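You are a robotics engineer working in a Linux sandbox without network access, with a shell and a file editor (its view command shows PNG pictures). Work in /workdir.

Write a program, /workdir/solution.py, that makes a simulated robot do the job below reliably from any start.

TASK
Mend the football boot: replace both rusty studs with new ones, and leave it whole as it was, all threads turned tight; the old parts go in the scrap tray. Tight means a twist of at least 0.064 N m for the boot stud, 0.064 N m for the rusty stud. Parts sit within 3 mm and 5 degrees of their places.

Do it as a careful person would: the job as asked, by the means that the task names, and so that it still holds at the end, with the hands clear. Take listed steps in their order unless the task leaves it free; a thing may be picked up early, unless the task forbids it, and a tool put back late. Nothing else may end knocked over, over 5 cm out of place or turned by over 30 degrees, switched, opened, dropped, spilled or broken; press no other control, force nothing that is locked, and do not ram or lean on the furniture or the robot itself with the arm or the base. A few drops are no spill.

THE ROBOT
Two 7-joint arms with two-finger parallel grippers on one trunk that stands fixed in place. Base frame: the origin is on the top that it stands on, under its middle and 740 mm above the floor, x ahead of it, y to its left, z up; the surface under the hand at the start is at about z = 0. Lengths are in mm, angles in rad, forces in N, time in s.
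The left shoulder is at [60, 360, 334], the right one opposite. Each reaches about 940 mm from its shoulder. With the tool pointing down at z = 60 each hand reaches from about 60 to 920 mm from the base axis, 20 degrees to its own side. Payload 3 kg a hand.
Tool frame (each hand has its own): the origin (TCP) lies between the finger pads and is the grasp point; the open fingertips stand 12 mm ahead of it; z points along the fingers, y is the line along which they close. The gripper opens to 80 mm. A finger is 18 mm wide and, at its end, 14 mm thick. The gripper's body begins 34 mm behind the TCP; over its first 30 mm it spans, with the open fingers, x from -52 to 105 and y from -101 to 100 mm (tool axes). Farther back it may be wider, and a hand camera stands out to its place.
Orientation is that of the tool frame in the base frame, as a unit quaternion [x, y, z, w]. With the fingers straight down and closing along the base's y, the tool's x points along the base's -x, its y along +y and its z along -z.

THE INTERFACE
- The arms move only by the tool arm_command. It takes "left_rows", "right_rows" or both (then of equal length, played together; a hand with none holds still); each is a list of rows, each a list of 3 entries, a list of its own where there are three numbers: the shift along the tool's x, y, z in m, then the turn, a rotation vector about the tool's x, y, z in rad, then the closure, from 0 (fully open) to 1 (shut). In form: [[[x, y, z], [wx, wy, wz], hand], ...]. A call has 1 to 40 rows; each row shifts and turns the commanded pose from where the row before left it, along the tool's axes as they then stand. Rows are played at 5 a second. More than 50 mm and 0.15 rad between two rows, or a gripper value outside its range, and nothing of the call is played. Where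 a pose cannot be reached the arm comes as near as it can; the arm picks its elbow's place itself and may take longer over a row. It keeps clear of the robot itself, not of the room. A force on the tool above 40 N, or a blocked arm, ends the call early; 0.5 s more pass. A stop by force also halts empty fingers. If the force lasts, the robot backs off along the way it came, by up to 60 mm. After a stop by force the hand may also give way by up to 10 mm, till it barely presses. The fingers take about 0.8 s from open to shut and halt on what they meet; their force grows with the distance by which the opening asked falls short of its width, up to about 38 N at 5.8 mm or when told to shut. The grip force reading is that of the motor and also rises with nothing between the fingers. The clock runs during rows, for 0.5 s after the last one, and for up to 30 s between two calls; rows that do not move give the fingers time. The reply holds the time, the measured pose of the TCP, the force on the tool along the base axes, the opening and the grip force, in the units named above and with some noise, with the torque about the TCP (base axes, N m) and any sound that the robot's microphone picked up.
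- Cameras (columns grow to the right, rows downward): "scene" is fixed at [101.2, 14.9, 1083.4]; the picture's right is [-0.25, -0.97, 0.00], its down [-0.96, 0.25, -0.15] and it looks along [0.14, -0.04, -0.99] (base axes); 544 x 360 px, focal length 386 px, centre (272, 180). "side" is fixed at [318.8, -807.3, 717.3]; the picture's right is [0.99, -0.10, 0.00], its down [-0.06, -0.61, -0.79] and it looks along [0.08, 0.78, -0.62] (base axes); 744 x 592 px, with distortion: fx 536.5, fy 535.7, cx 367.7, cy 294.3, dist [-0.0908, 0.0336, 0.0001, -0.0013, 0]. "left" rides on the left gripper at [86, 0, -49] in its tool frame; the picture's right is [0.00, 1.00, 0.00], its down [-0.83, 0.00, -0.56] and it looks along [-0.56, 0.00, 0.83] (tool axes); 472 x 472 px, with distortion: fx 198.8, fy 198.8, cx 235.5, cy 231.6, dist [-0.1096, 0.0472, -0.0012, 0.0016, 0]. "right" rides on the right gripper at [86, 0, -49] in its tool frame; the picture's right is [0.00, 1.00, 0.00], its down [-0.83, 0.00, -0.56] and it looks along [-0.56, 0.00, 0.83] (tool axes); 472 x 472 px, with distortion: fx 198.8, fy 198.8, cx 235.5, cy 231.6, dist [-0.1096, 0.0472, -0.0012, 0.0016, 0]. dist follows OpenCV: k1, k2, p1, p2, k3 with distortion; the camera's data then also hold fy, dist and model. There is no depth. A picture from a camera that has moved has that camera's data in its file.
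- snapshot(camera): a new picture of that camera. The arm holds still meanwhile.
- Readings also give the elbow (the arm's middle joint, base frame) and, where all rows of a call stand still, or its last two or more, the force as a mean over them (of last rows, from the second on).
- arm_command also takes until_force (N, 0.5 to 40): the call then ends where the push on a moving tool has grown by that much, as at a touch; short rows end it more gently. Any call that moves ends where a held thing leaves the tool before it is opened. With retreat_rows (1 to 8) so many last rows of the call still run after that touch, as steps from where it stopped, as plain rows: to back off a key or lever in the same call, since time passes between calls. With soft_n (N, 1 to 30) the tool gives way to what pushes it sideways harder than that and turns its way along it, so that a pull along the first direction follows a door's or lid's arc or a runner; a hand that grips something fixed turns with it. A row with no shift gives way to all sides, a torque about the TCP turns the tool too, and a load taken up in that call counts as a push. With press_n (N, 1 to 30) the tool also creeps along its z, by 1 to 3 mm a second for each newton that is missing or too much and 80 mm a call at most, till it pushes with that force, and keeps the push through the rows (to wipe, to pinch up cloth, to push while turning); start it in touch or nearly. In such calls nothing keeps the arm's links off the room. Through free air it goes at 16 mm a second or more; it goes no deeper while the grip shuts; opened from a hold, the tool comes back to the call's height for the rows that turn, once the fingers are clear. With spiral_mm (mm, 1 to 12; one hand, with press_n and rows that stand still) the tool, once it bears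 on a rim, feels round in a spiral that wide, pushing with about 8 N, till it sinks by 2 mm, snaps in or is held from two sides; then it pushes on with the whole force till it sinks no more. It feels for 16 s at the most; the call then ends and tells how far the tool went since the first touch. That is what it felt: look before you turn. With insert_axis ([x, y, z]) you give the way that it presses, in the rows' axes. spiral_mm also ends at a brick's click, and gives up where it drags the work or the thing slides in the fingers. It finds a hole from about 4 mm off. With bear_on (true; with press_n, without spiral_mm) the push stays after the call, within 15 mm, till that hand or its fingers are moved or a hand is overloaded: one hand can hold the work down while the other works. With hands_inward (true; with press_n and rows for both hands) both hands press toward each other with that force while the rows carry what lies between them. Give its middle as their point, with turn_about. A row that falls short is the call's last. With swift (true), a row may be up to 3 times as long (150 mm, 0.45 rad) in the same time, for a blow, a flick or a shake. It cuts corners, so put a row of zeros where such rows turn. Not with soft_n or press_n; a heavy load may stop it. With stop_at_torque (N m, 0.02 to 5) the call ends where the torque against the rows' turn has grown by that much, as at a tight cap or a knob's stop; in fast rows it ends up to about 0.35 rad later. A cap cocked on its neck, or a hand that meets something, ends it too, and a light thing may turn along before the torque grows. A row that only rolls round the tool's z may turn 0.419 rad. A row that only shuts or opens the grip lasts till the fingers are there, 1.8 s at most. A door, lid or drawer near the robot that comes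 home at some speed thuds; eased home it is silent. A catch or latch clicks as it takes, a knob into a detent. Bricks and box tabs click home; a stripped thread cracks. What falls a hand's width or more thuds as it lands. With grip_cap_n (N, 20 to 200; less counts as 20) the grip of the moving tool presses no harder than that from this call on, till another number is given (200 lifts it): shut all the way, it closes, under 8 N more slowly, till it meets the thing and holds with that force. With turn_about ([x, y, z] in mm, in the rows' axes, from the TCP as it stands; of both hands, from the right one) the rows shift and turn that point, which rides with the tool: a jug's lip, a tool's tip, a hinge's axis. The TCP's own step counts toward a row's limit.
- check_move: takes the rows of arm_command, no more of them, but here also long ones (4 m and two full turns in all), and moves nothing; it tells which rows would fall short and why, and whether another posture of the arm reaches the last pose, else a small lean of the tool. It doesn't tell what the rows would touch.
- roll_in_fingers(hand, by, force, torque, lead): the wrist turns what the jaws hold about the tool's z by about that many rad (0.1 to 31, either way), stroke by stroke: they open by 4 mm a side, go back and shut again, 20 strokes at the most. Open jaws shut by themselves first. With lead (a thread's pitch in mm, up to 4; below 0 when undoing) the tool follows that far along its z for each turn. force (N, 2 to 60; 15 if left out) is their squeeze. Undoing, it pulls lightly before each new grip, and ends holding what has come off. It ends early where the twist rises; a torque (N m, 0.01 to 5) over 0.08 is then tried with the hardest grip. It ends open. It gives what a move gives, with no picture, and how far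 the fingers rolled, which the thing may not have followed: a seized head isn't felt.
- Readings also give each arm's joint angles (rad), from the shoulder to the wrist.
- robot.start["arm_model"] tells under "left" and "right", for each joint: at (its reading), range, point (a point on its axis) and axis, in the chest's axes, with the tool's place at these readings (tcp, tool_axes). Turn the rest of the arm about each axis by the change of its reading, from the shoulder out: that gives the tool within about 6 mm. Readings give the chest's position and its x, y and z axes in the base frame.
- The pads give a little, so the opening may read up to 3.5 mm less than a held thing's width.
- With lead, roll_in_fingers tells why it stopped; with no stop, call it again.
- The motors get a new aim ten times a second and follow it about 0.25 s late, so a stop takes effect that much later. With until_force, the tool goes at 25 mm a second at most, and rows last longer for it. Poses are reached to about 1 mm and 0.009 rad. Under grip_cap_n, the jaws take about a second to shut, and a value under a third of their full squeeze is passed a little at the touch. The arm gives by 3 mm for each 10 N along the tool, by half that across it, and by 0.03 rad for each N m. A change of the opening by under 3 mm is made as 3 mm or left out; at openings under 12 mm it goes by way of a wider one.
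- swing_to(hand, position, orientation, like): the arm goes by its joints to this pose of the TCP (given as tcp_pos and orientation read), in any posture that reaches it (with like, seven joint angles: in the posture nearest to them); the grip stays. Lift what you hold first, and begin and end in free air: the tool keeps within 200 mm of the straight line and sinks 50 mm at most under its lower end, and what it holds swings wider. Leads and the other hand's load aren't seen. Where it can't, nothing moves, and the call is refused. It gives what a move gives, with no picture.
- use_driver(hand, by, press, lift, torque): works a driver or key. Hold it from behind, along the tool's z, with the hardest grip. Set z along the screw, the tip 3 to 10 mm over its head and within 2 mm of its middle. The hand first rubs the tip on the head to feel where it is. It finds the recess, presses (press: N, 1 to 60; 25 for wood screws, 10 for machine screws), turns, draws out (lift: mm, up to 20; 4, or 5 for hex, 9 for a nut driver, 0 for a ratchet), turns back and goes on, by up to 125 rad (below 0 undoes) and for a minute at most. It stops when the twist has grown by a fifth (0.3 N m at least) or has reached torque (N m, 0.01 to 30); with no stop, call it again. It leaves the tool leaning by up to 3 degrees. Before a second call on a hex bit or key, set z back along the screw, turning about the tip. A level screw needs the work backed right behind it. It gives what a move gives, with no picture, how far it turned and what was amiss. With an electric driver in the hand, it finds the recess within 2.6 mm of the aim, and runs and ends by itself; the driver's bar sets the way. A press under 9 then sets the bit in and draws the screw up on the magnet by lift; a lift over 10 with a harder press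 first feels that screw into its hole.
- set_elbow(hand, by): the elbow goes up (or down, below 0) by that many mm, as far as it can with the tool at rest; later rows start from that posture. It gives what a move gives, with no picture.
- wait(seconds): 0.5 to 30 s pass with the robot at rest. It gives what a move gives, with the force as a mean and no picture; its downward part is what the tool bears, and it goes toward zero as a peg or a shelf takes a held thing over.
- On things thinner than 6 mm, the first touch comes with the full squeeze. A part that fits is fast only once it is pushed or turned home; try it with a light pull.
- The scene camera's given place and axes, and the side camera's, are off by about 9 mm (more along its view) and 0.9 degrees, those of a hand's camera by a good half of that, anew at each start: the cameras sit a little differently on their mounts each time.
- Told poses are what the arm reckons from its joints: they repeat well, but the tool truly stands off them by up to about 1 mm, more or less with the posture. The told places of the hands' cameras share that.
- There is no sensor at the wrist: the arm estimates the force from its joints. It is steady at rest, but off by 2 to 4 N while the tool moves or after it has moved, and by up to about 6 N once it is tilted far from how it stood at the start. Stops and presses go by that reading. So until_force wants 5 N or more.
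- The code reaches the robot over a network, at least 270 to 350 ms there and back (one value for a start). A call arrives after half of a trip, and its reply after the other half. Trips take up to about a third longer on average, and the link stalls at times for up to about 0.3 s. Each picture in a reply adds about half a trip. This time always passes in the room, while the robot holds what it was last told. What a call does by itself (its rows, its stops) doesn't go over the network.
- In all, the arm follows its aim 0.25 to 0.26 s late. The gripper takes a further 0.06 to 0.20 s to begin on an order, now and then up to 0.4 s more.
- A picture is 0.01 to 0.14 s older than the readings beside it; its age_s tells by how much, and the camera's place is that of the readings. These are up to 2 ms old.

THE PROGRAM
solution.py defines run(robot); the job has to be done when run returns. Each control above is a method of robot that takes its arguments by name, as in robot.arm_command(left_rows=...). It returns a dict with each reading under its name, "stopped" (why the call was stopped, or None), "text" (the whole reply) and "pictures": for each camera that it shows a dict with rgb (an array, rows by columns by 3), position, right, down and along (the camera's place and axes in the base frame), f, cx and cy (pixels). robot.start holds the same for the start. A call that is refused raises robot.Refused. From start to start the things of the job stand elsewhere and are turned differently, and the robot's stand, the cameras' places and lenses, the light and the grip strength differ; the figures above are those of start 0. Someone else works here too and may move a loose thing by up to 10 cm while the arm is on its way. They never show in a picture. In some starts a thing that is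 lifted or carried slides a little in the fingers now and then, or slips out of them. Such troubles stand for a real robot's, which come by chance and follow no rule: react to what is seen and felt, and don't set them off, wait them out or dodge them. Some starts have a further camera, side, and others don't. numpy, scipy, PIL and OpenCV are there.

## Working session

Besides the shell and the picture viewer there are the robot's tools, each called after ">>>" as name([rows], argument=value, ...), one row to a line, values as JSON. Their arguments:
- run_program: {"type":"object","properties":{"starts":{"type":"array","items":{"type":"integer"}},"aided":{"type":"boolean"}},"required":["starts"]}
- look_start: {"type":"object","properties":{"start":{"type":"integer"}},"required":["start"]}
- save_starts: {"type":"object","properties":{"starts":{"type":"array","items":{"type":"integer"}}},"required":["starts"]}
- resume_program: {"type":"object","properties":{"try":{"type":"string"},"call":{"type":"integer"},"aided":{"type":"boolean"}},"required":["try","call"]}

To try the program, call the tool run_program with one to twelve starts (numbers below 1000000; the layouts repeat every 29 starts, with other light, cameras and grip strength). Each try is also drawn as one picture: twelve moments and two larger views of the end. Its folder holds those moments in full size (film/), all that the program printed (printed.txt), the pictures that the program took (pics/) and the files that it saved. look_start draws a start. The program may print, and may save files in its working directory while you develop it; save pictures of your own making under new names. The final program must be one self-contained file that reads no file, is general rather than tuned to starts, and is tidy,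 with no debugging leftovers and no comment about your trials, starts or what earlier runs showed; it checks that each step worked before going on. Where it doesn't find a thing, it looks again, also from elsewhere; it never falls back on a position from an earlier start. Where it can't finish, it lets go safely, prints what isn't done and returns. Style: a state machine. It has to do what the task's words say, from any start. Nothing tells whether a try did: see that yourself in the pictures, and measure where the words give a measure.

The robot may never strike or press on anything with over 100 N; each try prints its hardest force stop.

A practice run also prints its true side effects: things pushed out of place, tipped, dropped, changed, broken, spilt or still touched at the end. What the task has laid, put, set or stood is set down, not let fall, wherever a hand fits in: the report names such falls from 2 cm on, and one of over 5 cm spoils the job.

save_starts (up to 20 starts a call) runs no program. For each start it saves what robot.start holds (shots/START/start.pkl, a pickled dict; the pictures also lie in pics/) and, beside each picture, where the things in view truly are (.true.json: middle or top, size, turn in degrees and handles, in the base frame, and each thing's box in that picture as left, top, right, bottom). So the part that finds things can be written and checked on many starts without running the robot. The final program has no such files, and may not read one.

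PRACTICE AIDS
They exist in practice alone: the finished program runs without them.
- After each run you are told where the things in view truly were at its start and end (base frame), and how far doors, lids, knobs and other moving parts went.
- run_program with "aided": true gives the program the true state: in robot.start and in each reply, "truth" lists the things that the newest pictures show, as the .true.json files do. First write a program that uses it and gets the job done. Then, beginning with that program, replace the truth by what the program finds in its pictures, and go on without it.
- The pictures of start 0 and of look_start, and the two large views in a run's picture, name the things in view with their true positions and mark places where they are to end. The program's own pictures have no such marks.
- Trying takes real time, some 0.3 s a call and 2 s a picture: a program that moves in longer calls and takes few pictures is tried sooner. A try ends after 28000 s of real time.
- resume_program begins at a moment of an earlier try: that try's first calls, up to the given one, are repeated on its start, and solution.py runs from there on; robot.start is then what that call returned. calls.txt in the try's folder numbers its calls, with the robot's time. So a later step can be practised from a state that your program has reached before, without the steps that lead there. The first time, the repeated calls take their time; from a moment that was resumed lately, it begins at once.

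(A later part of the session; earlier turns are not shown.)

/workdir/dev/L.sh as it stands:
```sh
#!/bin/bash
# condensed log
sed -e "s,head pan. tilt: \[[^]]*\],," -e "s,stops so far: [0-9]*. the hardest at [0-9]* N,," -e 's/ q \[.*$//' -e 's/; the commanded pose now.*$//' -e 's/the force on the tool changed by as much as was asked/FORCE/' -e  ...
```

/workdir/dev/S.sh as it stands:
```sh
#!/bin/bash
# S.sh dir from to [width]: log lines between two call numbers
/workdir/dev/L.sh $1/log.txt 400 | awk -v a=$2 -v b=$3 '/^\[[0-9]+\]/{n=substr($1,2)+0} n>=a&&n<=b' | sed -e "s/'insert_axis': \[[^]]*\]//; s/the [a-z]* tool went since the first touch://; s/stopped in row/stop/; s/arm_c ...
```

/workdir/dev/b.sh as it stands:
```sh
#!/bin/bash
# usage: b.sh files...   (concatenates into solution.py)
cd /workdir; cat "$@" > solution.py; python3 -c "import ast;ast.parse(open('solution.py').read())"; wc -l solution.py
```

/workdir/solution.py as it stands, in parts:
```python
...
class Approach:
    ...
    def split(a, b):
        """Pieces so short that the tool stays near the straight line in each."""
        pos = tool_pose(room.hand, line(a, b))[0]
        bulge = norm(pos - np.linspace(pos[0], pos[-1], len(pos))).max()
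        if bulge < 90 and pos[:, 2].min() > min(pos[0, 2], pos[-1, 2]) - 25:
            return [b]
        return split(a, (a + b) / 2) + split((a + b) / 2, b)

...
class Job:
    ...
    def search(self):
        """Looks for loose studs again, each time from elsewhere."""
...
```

>>> run_program(starts=[102,104,109], aided=true)

```text
start 102: the program ran to its end; ended at 392 s after 149 calls; force stops 0; side effects: none; picture: runs/057_start102/film.png
truly, at the start (base frame, mm): boot stud middle [266.0, 208.0, 150.0], turned -90.0 degrees; boot stud middle [370.0, -264.0, 8.0], turned 34.0 degrees; boot stud middle [276.0, 82.0, 150.0], turned -90.0 degrees; boot stud middle [215.0, 82.0, 150.0], turned -90.0 degrees; boot stud middle [177.0, -94.0, 8.0], turned -152.0 degrees; boot stud middle [216.0, 26.0, 150.0], turned -90.0 degrees; rusty stud middle [226.0, 208.0, 150.0], turned -90.0 degrees; rusty stud middle [276.0, 26.0, 150.0], turned -90.0 degrees; scrap top [327.0, 338.0, 4.0], turned -95.0 degrees; leaflet middle [554.0, 46.0, 133.0], turned -81.0 degrees; scrap tray middle [327.0, 338.0, 14.0], turned -95.0 degrees
truly, at the end (base frame, mm): boot stud middle [266.0, 208.0, 150.0], turned -90.0 degrees; boot stud middle [370.0, -264.0, 8.0], turned 34.0 degrees; boot stud middle [276.0, 82.0, 150.0], turned -90.0 degrees; boot stud middle [215.0, 82.0, 150.0], turned -90.0 degrees; boot stud middle [559.0, -402.0, 8.0], turned -105.0 degrees; boot stud middle [216.0, 26.0, 150.0], turned -90.0 degrees; rusty stud middle [226.0, 208.0, 150.0], turned -90.0 degrees; rusty stud middle [276.0, 26.0, 150.0], turned -90.0 degrees; scrap top [322.0, 331.0, 4.0], turned -95.0 degrees
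pick w17 mid [-2.  0.  7.] true [-2.  1.  7.] ax [0.9 0.  0.3]
laid out off wall 9.5 axis.n 0.01 call 55
pick w18 mid [ 1.  0. 15.] true [ 0. -3. 14.] ax [0. 1. 0.]
laid out off wall 9.7 axis.n 0.01 call 101
pick choos pick w24 mid [6. 0. 6.] true [2. 0. 6.] ax [-0.  1. -0.]
not laid

start 104: the program ran to its end; ended at 544 s after 220 calls; force stops 0; side effects: none; picture: runs/057_start104/film.png
truly, at the start (base frame, mm): boot stud middle [266.0, 158.0, 150.0], turned -90.0 degrees; boot stud middle [334.0, 38.0, 8.0], turned 40.0 degrees; boot stud middle [276.0, 32.0, 150.0], turned -90.0 degrees; boot stud middle [215.0, 32.0, 150.0], turned -90.0 degrees; boot stud middle [275.0, -124.0, 8.0], turned -179.0 degrees; boot stud middle [216.0, -24.0, 150.0], turned -90.0 degrees; rusty stud middle [226.0, 158.0, 150.0], turned -90.0 degrees; rusty stud middle [276.0, -24.0, 150.0], turned -90.0 degrees; scrap top [361.0, 249.0, 4.0], turned -103.0 degrees; leaflet middle [669.0, 86.0, 133.0], turned -90.0 degrees; scrap tray middle [361.0, 249.0, 14.0], turned -103.0 degrees
truly, at the end (base frame, mm): boot stud middle [266.0, 158.0, 150.0], turned -90.0 degrees; boot stud middle [482.0, -323.0, 8.0], turned -45.0 degrees; boot stud middle [276.0, 32.0, 150.0], turned -90.0 degrees; boot stud middle [215.0, 32.0, 150.0], turned -90.0 degrees; boot stud middle [413.0, 224.0, 8.0], turned -13.0 degrees; boot stud middle [216.0, -24.0, 150.0], turned -90.0 degrees; rusty stud middle [226.0, 158.0, 150.0], turned -90.0 degrees; rusty stud middle [276.0, -24.0, 150.0], turned -90.0 degrees; scrap top [359.0, 249.0, 4.0], turned -103.0 degrees
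pick w17 mid [1. 0. 8.] true [0. 1. 8.] ax [-0.9 -0.   0.4]
laid out off wall 6.8 axis.n 0.01 call 51
pick choos pick searc look_ choos pick w21 mid [4. 0. 7.] true [ 2. -1.  7.] ax [ 0.6  0.7 -0.3]
laid out off wall 6.8 axis.n 0.01 call 151
pick w17 mid [-3.  0.  7.] true [-3.  0.  6.] ax [ 1.  -0.  -0.2]
laid in off wall 9.5 axis.n -0.01 call 187
pick w24 mid [-4.  0.  7.] true [-4. -0.  7.] ax [-0. -1.  0.]

start 109: the program ran to its end; ended at 586 s after 290 calls; force stops 0; side effects: none; picture: runs/057_start109/film.png
truly, at the start (base frame, mm): boot stud middle [266.0, 108.0, 150.0], turned -90.0 degrees; boot stud middle [315.0, -349.0, 8.0], turned 96.0 degrees; boot stud middle [276.0, -18.0, 150.0], turned -90.0 degrees; boot stud middle [215.0, -18.0, 150.0], turned -90.0 degrees; boot stud middle [358.0, -339.0, 8.0], turned -169.0 degrees; boot stud middle [216.0, -74.0, 150.0], turned -90.0 degrees; rusty stud middle [226.0, 108.0, 150.0], turned -90.0 degrees; rusty stud middle [276.0, -74.0, 150.0], turned -90.0 degrees; scrap top [399.0, 270.0, 4.0], turned -60.0 degrees; scrap tray middle [399.0, 270.0, 14.0], turned -60.0 degrees; leaflet middle [663.0, 41.0, 133.0], turned -84.0 degrees
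truly, at the end (base frame, mm): boot stud middle [266.0, 108.0, 150.0], turned -90.0 degrees; boot stud middle [454.0, 288.0, 8.0], turned -152.0 degrees; boot stud middle [276.0, -18.0, 150.0], turned -90.0 degrees; boot stud middle [215.0, -18.0, 150.0], turned -90.0 degrees; boot stud middle [488.0, 437.0, 8.0], turned 101.0 degrees; boot stud middle [216.0, -74.0, 150.0], turned -90.0 degrees; rusty stud middle [226.0, 108.0, 150.0], turned -90.0 degrees; rusty stud middle [276.0, -74.0, 150.0], turned -90.0 degrees; scrap top [397.0, 269.0, 4.0], turned -61.0 degrees
pick w17 mid [-2.  0.  7.] true [-2. -0.  6.] ax [ 1.   0.  -0.2]
<38 the left hand has lost its stud> recov look_ choos pick w17 mid [-1.  0.  6.] true [-0.  1.  6.] ax [ 1.   0.  -0.2]
laid out off wall 8.5 axis.n 0.01 call 91
pick choos pick searc look_ choos pick <169 the left hand has lost its stud> recov look_ choos pick choos pick w15 mid [2. 0. 8.] true [3. 1. 9.] ax [ 0.4 -0.   0.9]
laid in off wall 9.8 axis.n -0.00 call 249
pick choos pick w17 mid [-2.  0.  7.] true [-2. -0.  7.] ax [-0.1  0.1  1. ]
```

```bash
cd /workdir; dev/S.sh runs/057_start104 50 76 130; echo; dev/S.sh runs/057_start109 90 116 130
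```

```text
[50] t122 l 1  -> [471.2, 209.6, 74.7] w 29.9 F [1.5, 0.4, 0.1] 
[51] snap left
## pick call 51
[52] t125 swing l   -> [606.1, 266.2, 335.5] w 29.9 F [1.3, 1.3, -1.0] dq 0.07
[53] t127 swing l   -> [526.9, 360.6, 638.7] w 29.9 F [1.3, 0.7, -1.4] dq 0.02
[54] t128 r 1  -> [527.8, -359.9, 638.1] w 29.8 F [-2.5, 0.4, 0.2] 
[55] t130 swing r   -> [619.6, -34.2, 407.0] w 29.8 F [-0.5, -1.1, -0.8] dq 0.00
[56] t132 swing r   -> [395.8, 253.5, 97.6] w 29.8 F [0.3, 0.5, -1.8] dq 0.03
[58] t135 r 7 u10 -> [395.8, 253.1, 73.2] w 29.8 F [-1.6, 0.9, -2.2] 
[59] snap right
[60] t138 r 8 u15 -> [395.9, 253.6, 98.2] w 29.8 F [-1.9, 2.0, 0.4] 
[61] t162 swing r   -> [620.0, -36.8, 408.7] w 29.8 F [-1.5, 0.0, -1.3] dq 0.00
[62] t164 swing r   -> [527.7, -360.4, 639.1] w 29.8 F [-1.3, 0.3, -0.2] dq 0.01
[63] t165 l 1  -> [527.7, 360.2, 638.5] w 63.1 F [2.1, 0.9, -0.9] 
[64] t168 swing l   -> [603.9, 316.0, 313.9] w 63.1 F [2.1, 0.9, -1.2] dq 0.13
[65] t170 swing l   -> [438.5, 198.9, 72.3] w 63.1 F [1.9, 0.1, -0.3] dq 0.01
[67] t174 l 16 u10 -> [434.6, 199.4, 25.0] w 63.1 F [2.1, 0.6, -0.1] 
[68] snap left
[69] t179 l 16 u15 -> [439.0, 199.1, 72.5] w 63.1 F [1.7, 1.1, -1.4] 
[70] t182 swing l   -> [603.4, 315.4, 312.5] w 63.1 F [3.2, 0.8, -1.0] dq 0.19
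[71] t185 swing l   -> [527.4, 360.1, 638.3] w 63.1 F [2.7, 0.7, -1.3] dq 0.00
[72] t187 swing r   -> [616.5, -38.6, 413.3] w 29.8 F [-0.2, 0.0, -0.3] dq 0.06
[73] t190 swing r   -> [396.5, 250.5, 109.6] w 29.8 F [-0.7, -0.7, 1.0] dq 0.03
[75] t193 r 11 u10 -> [396.0, 250.7, 73.3] w 29.8 F [0.6, 1.3, -0.8] 
[76] snap right
## choose call 76
## pick call 76

[90] t191 l 1  -> [506.5, 317.6, 75.3] w 29.9 F [-0.4, -0.6, -1.6] 
[91] snap left
## pick call 91
[92] t195 swing l   -> [617.5, 334.9, 339.1] w 29.9 F [-0.8, -0.6, -0.3] dq 0.01
[93] t197 swing l   -> [528.0, 359.8, 638.8] w 29.9 F [0.2, -0.2, -0.8] dq 0.04
[94] t199 swing r   -> [649.2, -28.7, 405.1] w 29.9 F [-1.3, -1.4, -0.5] dq 0.01
[95] t201 swing r   -> [419.6, 286.6, 86.2] w 29.9 F [0.6, -1.1, -0.3] dq 0.04
[97] t204 r 4 u10 -> [420.1, 289.6, 73.4] w 29.9 F [-0.2, -0.4, -0.1] 
[98] t205 r 1 u10 -> [419.8, 288.0, 73.2] w 29.9 F [-0.2, -0.6, -0.5] 
[99] snap right
[100] t207 r 4 u15 -> [419.9, 287.8, 85.6] w 29.9 F [-1.3, 0.1, 0.6] 
[101] t218 swing l   -> [527.9, 359.7, 638.7] w 29.9 F [-0.5, 0.2, -1.0] dq 0.04
[102] t219 r 1  -> [419.8, 288.1, 86.1] w 35.7 F [-0.8, -0.1, 0.6] 
[103] t221 swing r   -> [476.7, 299.2, 73.7] w 35.7 F [-1.1, 0.8, -0.2] dq 0.03
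[105] t225 r 15 u10 -> [477.0, 299.3, 26.5] w 35.7 F [-0.5, -0.5, 1.0] 
[106] snap right
[107] t230 r 15 u15 -> [477.4, 299.0, 73.4] w 35.7 F [0.3, -0.7, 0.8] 
[108] t231 swing l   -> [527.9, 359.6, 638.7] w 29.9 F [-0.4, 0.2, -1.1] dq 0.04
[109] t232 r 1  -> [477.4, 299.1, 73.6] w 29.9 F [0.4, -0.8, 0.8] 
[110] t235 swing r   -> [436.4, 257.6, 86.0] w 29.9 F [0.1, -1.1, -0.6] dq 0.09
[112] t237 r 4 u10 -> [435.5, 257.8, 73.1] w 29.9 F [-1.3, -0.9, 0.6] 
[113] snap right
## choose call 113
## pick call 113
[114] t239 r 4 u15 -> [436.8, 258.2, 85.3] w 29.9 F [-0.7, -1.2, 0.1] 
## search call 114
[115] t240 swing l   -> [527.9, 359.6, 638.7] w 29.9 F [-0.5, 0.3, -1.1] dq 0.04
[116] t242 r 1  -> [436.8, 258.3, 85.3] w 79.9 F [-0.9, -0.1, -0.3] 
```

```bash
cd /workdir; dev/b.sh src/*.py; python3 -m pyflakes solution.py 2>&1 | head; awk 'length>120{print FILENAME": "FNR": "length}' solution.py; python3 - <<'EOF'
import re,ast,collections
s=open('/workdir/solution.py').read()
print('blank runs',[s[:m.start()].count('\n') for m in re.finditer(r'\n\n\n\n',s)])
print('trailing ws',len(re.findall(r'[ \t]+\n',s)))
t=ast.parse(s)
names=collections.Counter(re.findall(r'[A-Za-z_][A-Za-z_0-9]*',s))
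defs=[n.name for n in ast.walk(t) if isinstance(n,(ast.FunctionDef,ast.ClassDef))]+[x.id for n in t.body if isinstance(n,ast.Assign) for y in n.targets for x in ast.walk(y) if isinstance(x,ast.Name)]
print('unused',[d for d in defs if names[d]<2])
print([l for l in s.split('\n') if re.search(r'\b(open\(|truth|pickle|debug|trial|start \d|TODO|earlier run)',l)])
print([l.strip() for l in s.split('\n') if 'print(' in l])
print('section gaps',[len(re.search(r'\n*$',s[:m.start()]).group()) for m in re.finditer(r'^# -----',s,re.M)])
EOF
rm -rf src_bak10; cp -r src src_bak10; cp solution.py tmp/final_v3.py
```

```text
1892 solution.py
python3.13: No module named pyflakes
blank runs []
trailing ws 0
unused ['run']
[]
['print(f"{state.__name__}: {trouble}")', 'print(f"leave: {trouble}")', 'print("Not done:", what)']
section gaps [3, 3, 3, 3, 3, 3, 3, 3, 3, 3, 3]
```

>>> run_program(starts=[157,158,159,160,161,162,163,164,165,166,167,168])

```text
start 157: the program ran to its end; ended at 1636 s after 352 calls; force stops 0; side effects: none; picture: runs/058_start157/film.png
truly, at the start (base frame, mm): boot stud middle [266.0, 8.0, 150.0], turned -90.0 degrees; boot stud middle [308.0, -210.0, 8.0], turned -141.0 degrees; boot stud middle [276.0, -118.0, 150.0], turned -90.0 degrees; boot stud middle [215.0, -118.0, 150.0], turned -90.0 degrees; boot stud middle [164.0, -155.0, 8.0], turned -105.0 degrees; boot stud middle [216.0, -174.0, 150.0], turned -90.0 degrees; rusty stud middle [226.0, 8.0, 150.0], turned -90.0 degrees; rusty stud middle [276.0, -174.0, 150.0], turned -90.0 degrees; scrap top [287.0, 218.0, 4.0], turned -127.0 degrees; leaflet middle [550.0, -189.0, 133.0], turned -92.0 degrees; scrap tray middle [287.0, 218.0, 14.0], turned -127.0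 degrees
truly, at the end (base frame, mm): boot stud middle [266.0, 8.0, 150.0], turned -90.0 degrees; boot stud middle [226.0, 8.0, 150.0], turned -165.0 degrees; boot stud middle [276.0, -118.0, 150.0], turned -90.0 degrees; boot stud middle [215.0, -118.0, 150.0], turned -90.0 degrees; boot stud middle [276.0, -174.0, 150.0], turned -162.0 degrees; boot stud middle [216.0, -174.0, 150.0], turned -90.0 degrees; rusty stud middle [304.0, 238.0, 17.0], turned -60.0 degrees; rusty stud middle [271.0, 194.0, 17.0], turned -180.0 degrees; scrap top [287.0, 218.0, 4.0], turned -127.0 degrees

start 158: the program ran to its end; ended at 1430 s after 288 calls; force stops 0; side effects: none; picture: runs/058_start158/film.png
truly, at the start (base frame, mm): boot stud middle [266.0, 108.0, 150.0], turned -90.0 degrees; boot stud middle [239.0, -341.0, 8.0], turned 14.0 degrees; boot stud middle [276.0, -18.0, 150.0], turned -90.0 degrees; boot stud middle [215.0, -18.0, 150.0], turned -90.0 degrees; boot stud middle [141.0, -76.0, 8.0], turned -10.0 degrees; boot stud middle [216.0, -74.0, 150.0], turned -90.0 degrees; rusty stud middle [226.0, 108.0, 150.0], turned -90.0 degrees; rusty stud middle [276.0, -74.0, 150.0], turned -90.0 degrees; scrap top [262.0, 337.0, 4.0], turned -57.0 degrees; leaflet middle [599.0, 26.0, 133.0], turned -77.0 degrees
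truly, at the end (base frame, mm): boot stud middle [266.0, 108.0, 150.0], turned -90.0 degrees; boot stud middle [226.0, 108.0, 150.0], turned 14.0 degrees; boot stud middle [276.0, -18.0, 150.0], turned -90.0 degrees; boot stud middle [215.0, -18.0, 150.0], turned -90.0 degrees; boot stud middle [276.0, -74.0, 150.0], turned -150.0 degrees; boot stud middle [216.0, -74.0, 150.0], turned -90.0 degrees; rusty stud middle [250.0, 355.0, 17.0], turned -150.0 degrees; rusty stud middle [294.0, 337.0, 12.0], turned 149.0 degrees; scrap top [263.0, 339.0, 4.0], turned -57.0 degrees

start 159: the program ran to its end; ended at 1425 s after 296 calls; force stops 0; side effects: none; picture: runs/058_start159/film.png
truly, at the start (base frame, mm): boot stud middle [266.0, 58.0, 150.0], turned -90.0 degrees; boot stud middle [214.0, -217.0, 8.0], turned -56.0 degrees; boot stud middle [276.0, -68.0, 150.0], turned -90.0 degrees; boot stud middle [215.0, -68.0, 150.0], turned -90.0 degrees; boot stud middle [397.0, -296.0, 8.0], turned -13.0 degrees; boot stud middle [216.0, -124.0, 150.0], turned -90.0 degrees; rusty stud middle [226.0, 58.0, 150.0], turned -90.0 degrees; rusty stud middle [276.0, -124.0, 150.0], turned -90.0 degrees; scrap top [284.0, 266.0, 4.0], turned -100.0 degrees; leaflet middle [665.0, -14.0, 133.0], turned -108.0 degrees
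truly, at the end (base frame, mm): boot stud middle [266.0, 58.0, 150.0], turned -90.0 degrees; boot stud middle [276.0, -124.0, 150.0], turned -73.0 degrees; boot stud middle [276.0, -68.0, 150.0], turned -90.0 degrees; boot stud middle [215.0, -68.0, 150.0], turned -90.0 degrees; boot stud middle [226.0, 58.0, 150.0], turned 134.0 degrees; boot stud middle [216.0, -124.0, 150.0], turned -90.0 degrees; rusty stud middle [291.0, 286.0, 17.0], turned 150.0 degrees; rusty stud middle [282.0, 231.0, 17.0], turned -150.0 degrees; scrap top [284.0, 266.0, 4.0], turned -100.0 degrees

start 160: the program ran to its end; ended at 1279 s after 246 calls; force stops 0; side effects: none; picture: runs/058_start160/film.png
truly, at the start (base frame, mm): boot stud middle [266.0, 208.0, 150.0], turned -90.0 degrees; boot stud middle [370.0, -264.0, 8.0], turned 34.0 degrees; boot stud middle [276.0, 82.0, 150.0], turned -90.0 degrees; boot stud middle [215.0, 82.0, 150.0], turned -90.0 degrees; boot stud middle [177.0, -93.0, 8.0], turned -152.0 degrees; boot stud middle [216.0, 26.0, 150.0], turned -90.0 degrees; rusty stud middle [226.0, 208.0, 150.0], turned -90.0 degrees; rusty stud middle [276.0, 26.0, 150.0], turned -90.0 degrees; scrap top [327.0, 338.0, 4.0], turned -95.0 degrees; leaflet middle [554.0, 46.0, 133.0], turned -81.0 degrees; scrap tray middle [327.0, 338.0, 14.0], turned -95.0 degrees
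truly, at the end (base frame, mm): boot stud middle [266.0, 208.0, 150.0], turned -90.0 degrees; boot stud middle [226.0, 208.0, 150.0], turned 130.0 degrees; boot stud middle [276.0, 82.0, 150.0], turned -90.0 degrees; boot stud middle [215.0, 82.0, 150.0], turned -90.0 degrees; boot stud middle [276.0, 26.0, 150.0], turned -151.0 degrees; boot stud middle [216.0, 26.0, 150.0], turned -90.0 degrees; rusty stud middle [323.0, 319.0, 12.0], turned -146.0 degrees; rusty stud middle [332.0, 362.0, 17.0], turned -150.0 degrees; scrap top [327.0, 339.0, 4.0], turned -95.0 degrees

start 161: the program ran to its end; ended at 1565 s after 326 calls; force stops 0; side effects: none; picture: runs/058_start161/film.png
truly, at the start (base frame, mm): boot stud middle [234.0, -108.0, 150.0], turned 90.0 degrees; boot stud middle [215.0, 144.0, 8.0], turned -112.0 degrees; boot stud middle [224.0, 18.0, 150.0], turned 90.0 degrees; boot stud middle [285.0, 18.0, 150.0], turned 90.0 degrees; boot stud middle [282.0, 166.0, 8.0], turned -86.0 degrees; boot stud middle [284.0, 74.0, 150.0], turned 90.0 degrees; rusty stud middle [274.0, -108.0, 150.0], turned 90.0 degrees; rusty stud middle [224.0, 74.0, 150.0], turned 90.0 degrees; scrap top [349.0, -211.0, 4.0], turned 15.0 degrees
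truly, at the end (base frame, mm): boot stud middle [234.0, -108.0, 150.0], turned 90.0 degrees; boot stud middle [274.0, -108.0, 150.0], turned -121.0 degrees; boot stud middle [224.0, 18.0, 150.0], turned 90.0 degrees; boot stud middle [285.0, 18.0, 150.0], turned 90.0 degrees; boot stud middle [224.0, 74.0, 150.0], turned -91.0 degrees; boot stud middle [284.0, 74.0, 150.0], turned 90.0 degrees; rusty stud middle [337.0, -211.0, 12.0], turned 158.0 degrees; rusty stud middle [377.0, -200.0, 17.0], turned 30.0 degrees; scrap top [349.0, -211.0, 4.0], turned 15.0 degrees

start 162: the program ran to its end; ended at 1945 s after 649 calls; force stops 0; side effects: none; picture: runs/058_start162/film.png
truly, at the start (base frame, mm): boot stud middle [266.0, 158.0, 150.0], turned -90.0 degrees; boot stud middle [334.0, 38.0, 8.0], turned 40.0 degrees; boot stud middle [276.0, 32.0, 150.0], turned -90.0 degrees; boot stud middle [215.0, 32.0, 150.0], turned -90.0 degrees; boot stud middle [275.0, -124.0, 8.0], turned -179.0 degrees; boot stud middle [216.0, -24.0, 150.0], turned -90.0 degrees; rusty stud middle [226.0, 158.0, 150.0], turned -90.0 degrees; rusty stud middle [276.0, -24.0, 150.0], turned -90.0 degrees; scrap top [361.0, 249.0, 4.0], turned -103.0 degrees; scrap tray middle [361.0, 249.0, 14.0], turned -103.0 degrees; leaflet middle [670.0, 86.0, 133.0], turned -90.0 degrees
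truly, at the end (base frame, mm): boot stud middle [266.0, 158.0, 150.0], turned -90.0 degrees; boot stud middle [226.0, 158.0, 150.0], turned -48.0 degrees; boot stud middle [276.0, 32.0, 150.0], turned -90.0 degrees; boot stud middle [215.0, 32.0, 150.0], turned -90.0 degrees; boot stud middle [227.0, -44.0, 8.0], turned -155.0 degrees; boot stud middle [216.0, -24.0, 150.0], turned -90.0 degrees; rusty stud middle [353.0, 233.0, 12.0], turned -113.0 degrees; rusty stud middle [369.0, 275.0, 17.0], turned 0.0 degrees; scrap top [362.0, 250.0, 4.0], turned -103.0 degrees
Not done: a seat of the boot has no stud

start 163: the program ran to its end; ended at 1281 s after 246 calls; force stops 0; side effects: none; picture: runs/058_start163/film.png
truly, at the start (base frame, mm): boot stud middle [266.0, 108.0, 150.0], turned -90.0 degrees; boot stud middle [348.0, -48.0, 8.0], turned 74.0 degrees; boot stud middle [276.0, -18.0, 150.0], turned -90.0 degrees; boot stud middle [215.0, -18.0, 150.0], turned -90.0 degrees; boot stud middle [360.0, -196.0, 8.0], turned -180.0 degrees; boot stud middle [216.0, -74.0, 150.0], turned -90.0 degrees; rusty stud middle [226.0, 108.0, 150.0], turned -90.0 degrees; rusty stud middle [276.0, -74.0, 150.0], turned -90.0 degrees; scrap top [413.0, 308.0, 4.0], turned -58.0 degrees; scrap tray middle [413.0, 308.0, 14.0], turned -58.0 degrees; leaflet middle [616.0, 12.0, 133.0], turned -86.0 degrees
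truly, at the end (base frame, mm): boot stud middle [266.0, 108.0, 150.0], turned -90.0 degrees; boot stud middle [226.0, 108.0, 150.0], turned 36.0 degrees; boot stud middle [276.0, -18.0, 150.0], turned -90.0 degrees; boot stud middle [215.0, -18.0, 150.0], turned -90.0 degrees; boot stud middle [276.0, -74.0, 150.0], turned -78.0 degrees; boot stud middle [216.0, -74.0, 150.0], turned -90.0 degrees; rusty stud middle [396.0, 324.0, 17.0], turned -180.0 degrees; rusty stud middle [425.0, 279.0, 17.0], turned -60.0 degrees; scrap top [414.0, 309.0, 4.0], turned -58.0 degrees

start 164: the program ran to its end; ended at 1508 s after 305 calls; force stops 0; side effects: none; picture: runs/058_start164/film.png
truly, at the start (base frame, mm): boot stud middle [266.0, 108.0, 150.0], turned -90.0 degrees; boot stud middle [370.0, 22.0, 8.0], turned 24.0 degrees; boot stud middle [276.0, -18.0, 150.0], turned -90.0 degrees; boot stud middle [215.0, -18.0, 150.0], turned -90.0 degrees; boot stud middle [156.0, -35.0, 8.0], turned 109.0 degrees; boot stud middle [216.0, -74.0, 150.0], turned -90.0 degrees; rusty stud middle [226.0, 108.0, 150.0], turned -90.0 degrees; rusty stud middle [276.0, -74.0, 150.0], turned -90.0 degrees; scrap top [438.0, 266.0, 4.0], turned -61.0 degrees; scrap tray middle [438.0, 266.0, 14.0], turned -61.0 degrees; leaflet middle [583.0, -66.0, 133.0], turned -101.0 degrees
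truly, at the end (base frame, mm): boot stud middle [266.0, 108.0, 150.0], turned -90.0 degrees; boot stud middle [226.0, 108.0, 150.0], turned -46.0 degrees; boot stud middle [276.0, -18.0, 150.0], turned -90.0 degrees; boot stud middle [215.0, -18.0, 150.0], turned -90.0 degrees; boot stud middle [276.0, -74.0, 150.0], turned -106.0 degrees; boot stud middle [216.0, -74.0, 150.0], turned -90.0 degrees; rusty stud middle [422.0, 289.0, 17.0], turned -180.0 degrees; rusty stud middle [450.0, 239.0, 17.0], turned -60.0 degrees; scrap top [439.0, 266.0, 4.0], turned -62.0 degrees

start 165: the program ran to its end; ended at 2345 s after 727 calls; force stops 0; side effects: none; picture: runs/058_start165/film.png
truly, at the start (base frame, mm): boot stud middle [266.0, 8.0, 150.0], turned -90.0 degrees; boot stud middle [386.0, -452.0, 8.0], turned 10.0 degrees; boot stud middle [276.0, -118.0, 150.0], turned -90.0 degrees; boot stud middle [215.0, -118.0, 150.0], turned -90.0 degrees; boot stud middle [371.0, -108.0, 8.0], turned -177.0 degrees; boot stud middle [216.0, -174.0, 150.0], turned -90.0 degrees; rusty stud middle [226.0, 8.0, 150.0], turned -90.0 degrees; rusty stud middle [276.0, -174.0, 150.0], turned -90.0 degrees; scrap top [162.0, 103.0, 4.0], turned 133.0 degrees; leaflet middle [556.0, -85.0, 133.0], turned -100.0 degrees
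truly, at the end (base frame, mm): boot stud middle [266.0, 8.0, 150.0], turned -90.0 degrees; boot stud middle [226.0, 8.0, 150.0], turned -29.0 degrees; boot stud middle [276.0, -118.0, 150.0], turned -90.0 degrees; boot stud middle [215.0, -118.0, 150.0], turned -90.0 degrees; boot stud middle [250.0, 52.0, 8.0], turned 26.0 degrees; boot stud middle [216.0, -174.0, 150.0], turned -90.0 degrees; rusty stud middle [147.0, 121.0, 17.0], turned -150.0 degrees; rusty stud middle [168.0, 100.0, 17.0], turned 120.0 degrees; scrap top [162.0, 104.0, 4.0], turned 133.0 degrees
insert: the stud does not go into its seat
insert: the right hand has lost its stud
Not done: a seat of the boot has no stud

start 166: the program ran to its end; ended at 2279 s after 712 calls; force stops 0; side effects: none; picture: runs/058_start166/film.png
truly, at the start (base frame, mm): boot stud middle [266.0, -92.0, 150.0], turned -90.0 degrees; boot stud middle [225.0, -484.0, 8.0], turned 138.0 degrees; boot stud middle [276.0, -218.0, 150.0], turned -90.0 degrees; boot stud middle [215.0, -218.0, 150.0], turned -90.0 degrees; boot stud middle [154.0, -189.0, 8.0], turned 165.0 degrees; boot stud middle [216.0, -274.0, 150.0], turned -90.0 degrees; rusty stud middle [226.0, -92.0, 150.0], turned -90.0 degrees; rusty stud middle [276.0, -274.0, 150.0], turned -90.0 degrees; scrap top [245.0, 68.0, 4.0], turned -78.0 degrees; leaflet middle [702.0, -319.0, 133.0], turned -85.0 degrees; scrap tray middle [245.0, 68.0, 14.0], turned -78.0 degrees
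truly, at the end (base frame, mm): boot stud middle [266.0, -92.0, 150.0], turned -90.0 degrees; boot stud middle [226.0, -92.0, 150.0], turned 0.0 degrees; boot stud middle [276.0, -218.0, 150.0], turned -90.0 degrees; boot stud middle [215.0, -218.0, 150.0], turned -90.0 degrees; boot stud middle [276.0, -274.0, 150.0], turned 105.0 degrees; boot stud middle [216.0, -274.0, 150.0], turned -90.0 degrees; rusty stud middle [242.0, 94.0, 17.0], turned -30.0 degrees; rusty stud middle [255.0, 40.0, 17.0], turned -150.0 degrees; scrap top [245.0, 68.0, 4.0], turned -78.0 degrees
set_down: the right hand has lost its stud
set_down: the left hand has lost its stud
tighten: there is no stud between the fingers
set_down: the left hand has lost its stud

start 167: the program ran to its end; ended at 1307 s after 262 calls; force stops 0; side effects: none; picture: runs/058_start167/film.png
truly, at the start (base frame, mm): boot stud middle [266.0, 108.0, 150.0], turned -90.0 degrees; boot stud middle [315.0, -349.0, 8.0], turned 96.0 degrees; boot stud middle [276.0, -18.0, 150.0], turned -90.0 degrees; boot stud middle [215.0, -18.0, 150.0], turned -90.0 degrees; boot stud middle [358.0, -339.0, 8.0], turned -169.0 degrees; boot stud middle [216.0, -74.0, 150.0], turned -90.0 degrees; rusty stud middle [226.0, 108.0, 150.0], turned -90.0 degrees; rusty stud middle [276.0, -74.0, 150.0], turned -90.0 degrees; scrap top [399.0, 270.0, 4.0], turned -60.0 degrees; leaflet middle [663.0, 41.0, 133.0], turned -84.0 degrees; scrap tray middle [399.0, 270.0, 14.0], turned -60.0 degrees
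truly, at the end (base frame, mm): boot stud middle [266.0, 108.0, 150.0], turned -90.0 degrees; boot stud middle [276.0, -74.0, 150.0], turned -76.0 degrees; boot stud middle [276.0, -18.0, 150.0], turned -90.0 degrees; boot stud middle [215.0, -18.0, 150.0], turned -90.0 degrees; boot stud middle [226.0, 108.0, 150.0], turned -79.0 degrees; boot stud middle [216.0, -74.0, 150.0], turned -90.0 degrees; rusty stud middle [387.0, 289.0, 17.0], turned 180.0 degrees; rusty stud middle [424.0, 266.0, 17.0], turned 16.0 degrees; scrap top [400.0, 270.0, 4.0], turned -60.0 degrees

start 168: the program ran to its end; ended at 1298 s after 219 calls; force stops 0; side effects: none; picture: runs/058_start168/film.png
truly, at the start (base frame, mm): boot stud middle [266.0, 208.0, 150.0], turned -90.0 degrees; boot stud middle [386.0, 8.0, 8.0], turned -63.0 degrees; boot stud middle [276.0, 82.0, 150.0], turned -90.0 degrees; boot stud middle [215.0, 82.0, 150.0], turned -90.0 degrees; boot stud middle [208.0, -167.0, 8.0], turned 158.0 degrees; boot stud middle [216.0, 26.0, 150.0], turned -90.0 degrees; rusty stud middle [226.0, 208.0, 150.0], turned -90.0 degrees; rusty stud middle [276.0, 26.0, 150.0], turned -90.0 degrees; scrap top [323.0, 336.0, 4.0], turned -53.0 degrees; leaflet middle [564.0, 9.0, 133.0], turned -84.0 degrees; scrap tray middle [323.0, 336.0, 14.0], turned -53.0 degrees
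truly, at the end (base frame, mm): boot stud middle [266.0, 208.0, 150.0], turned -90.0 degrees; boot stud middle [276.0, 26.0, 150.0], turned -124.0 degrees; boot stud middle [276.0, 82.0, 150.0], turned -90.0 degrees; boot stud middle [215.0, 82.0, 150.0], turned -90.0 degrees; boot stud middle [226.0, 208.0, 150.0], turned -110.0 degrees; boot stud middle [216.0, 26.0, 150.0], turned -90.0 degrees; rusty stud middle [341.0, 321.0, 12.0], turned -157.0 degrees; rusty stud middle [308.0, 356.0, 17.0], turned -60.0 degrees; scrap top [323.0, 337.0, 4.0], turned -53.0 degrees
```

```bash
cd /workdir; cmp solution.py tmp/final_v3.py && echo same; ls runs/058_start162 runs/058_start162/pics | head -40; head -5 runs/058_start162/calls.txt | cut -c1-250; wc -l runs/058_start16[256]/calls.txt
```

```text
same
runs/058_start162:
calls.txt
film
film.png
pics
printed.txt
solution.py

runs/058_start162/pics:
000_left.json
000_left.png
000_right.json
000_right.png
000_scene.json
000_scene.png
000_side.json
000_side.png
003_right.json
003_right.png
007_right.json
007_right.png
011_right.json
011_right.png
015_left.json
015_left.png
017_left.json
017_left.png
020_left.json
020_left.png
030_right.json
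030_right.png
033_right.json
033_right.png
057_right.json
057_right.png
071_right.json
071_right.png
073_right.json
073_right.png
097_right.json
1 2.3 s swing_to
2 3.9 s swing_to
3 4.2 s snapshot
4 5.5 s swing_to
5 7.3 s swing_to
  649 runs/058_start162/calls.txt
  727 runs/058_start165/calls.txt
  712 runs/058_start166/calls.txt
 2088 total
```

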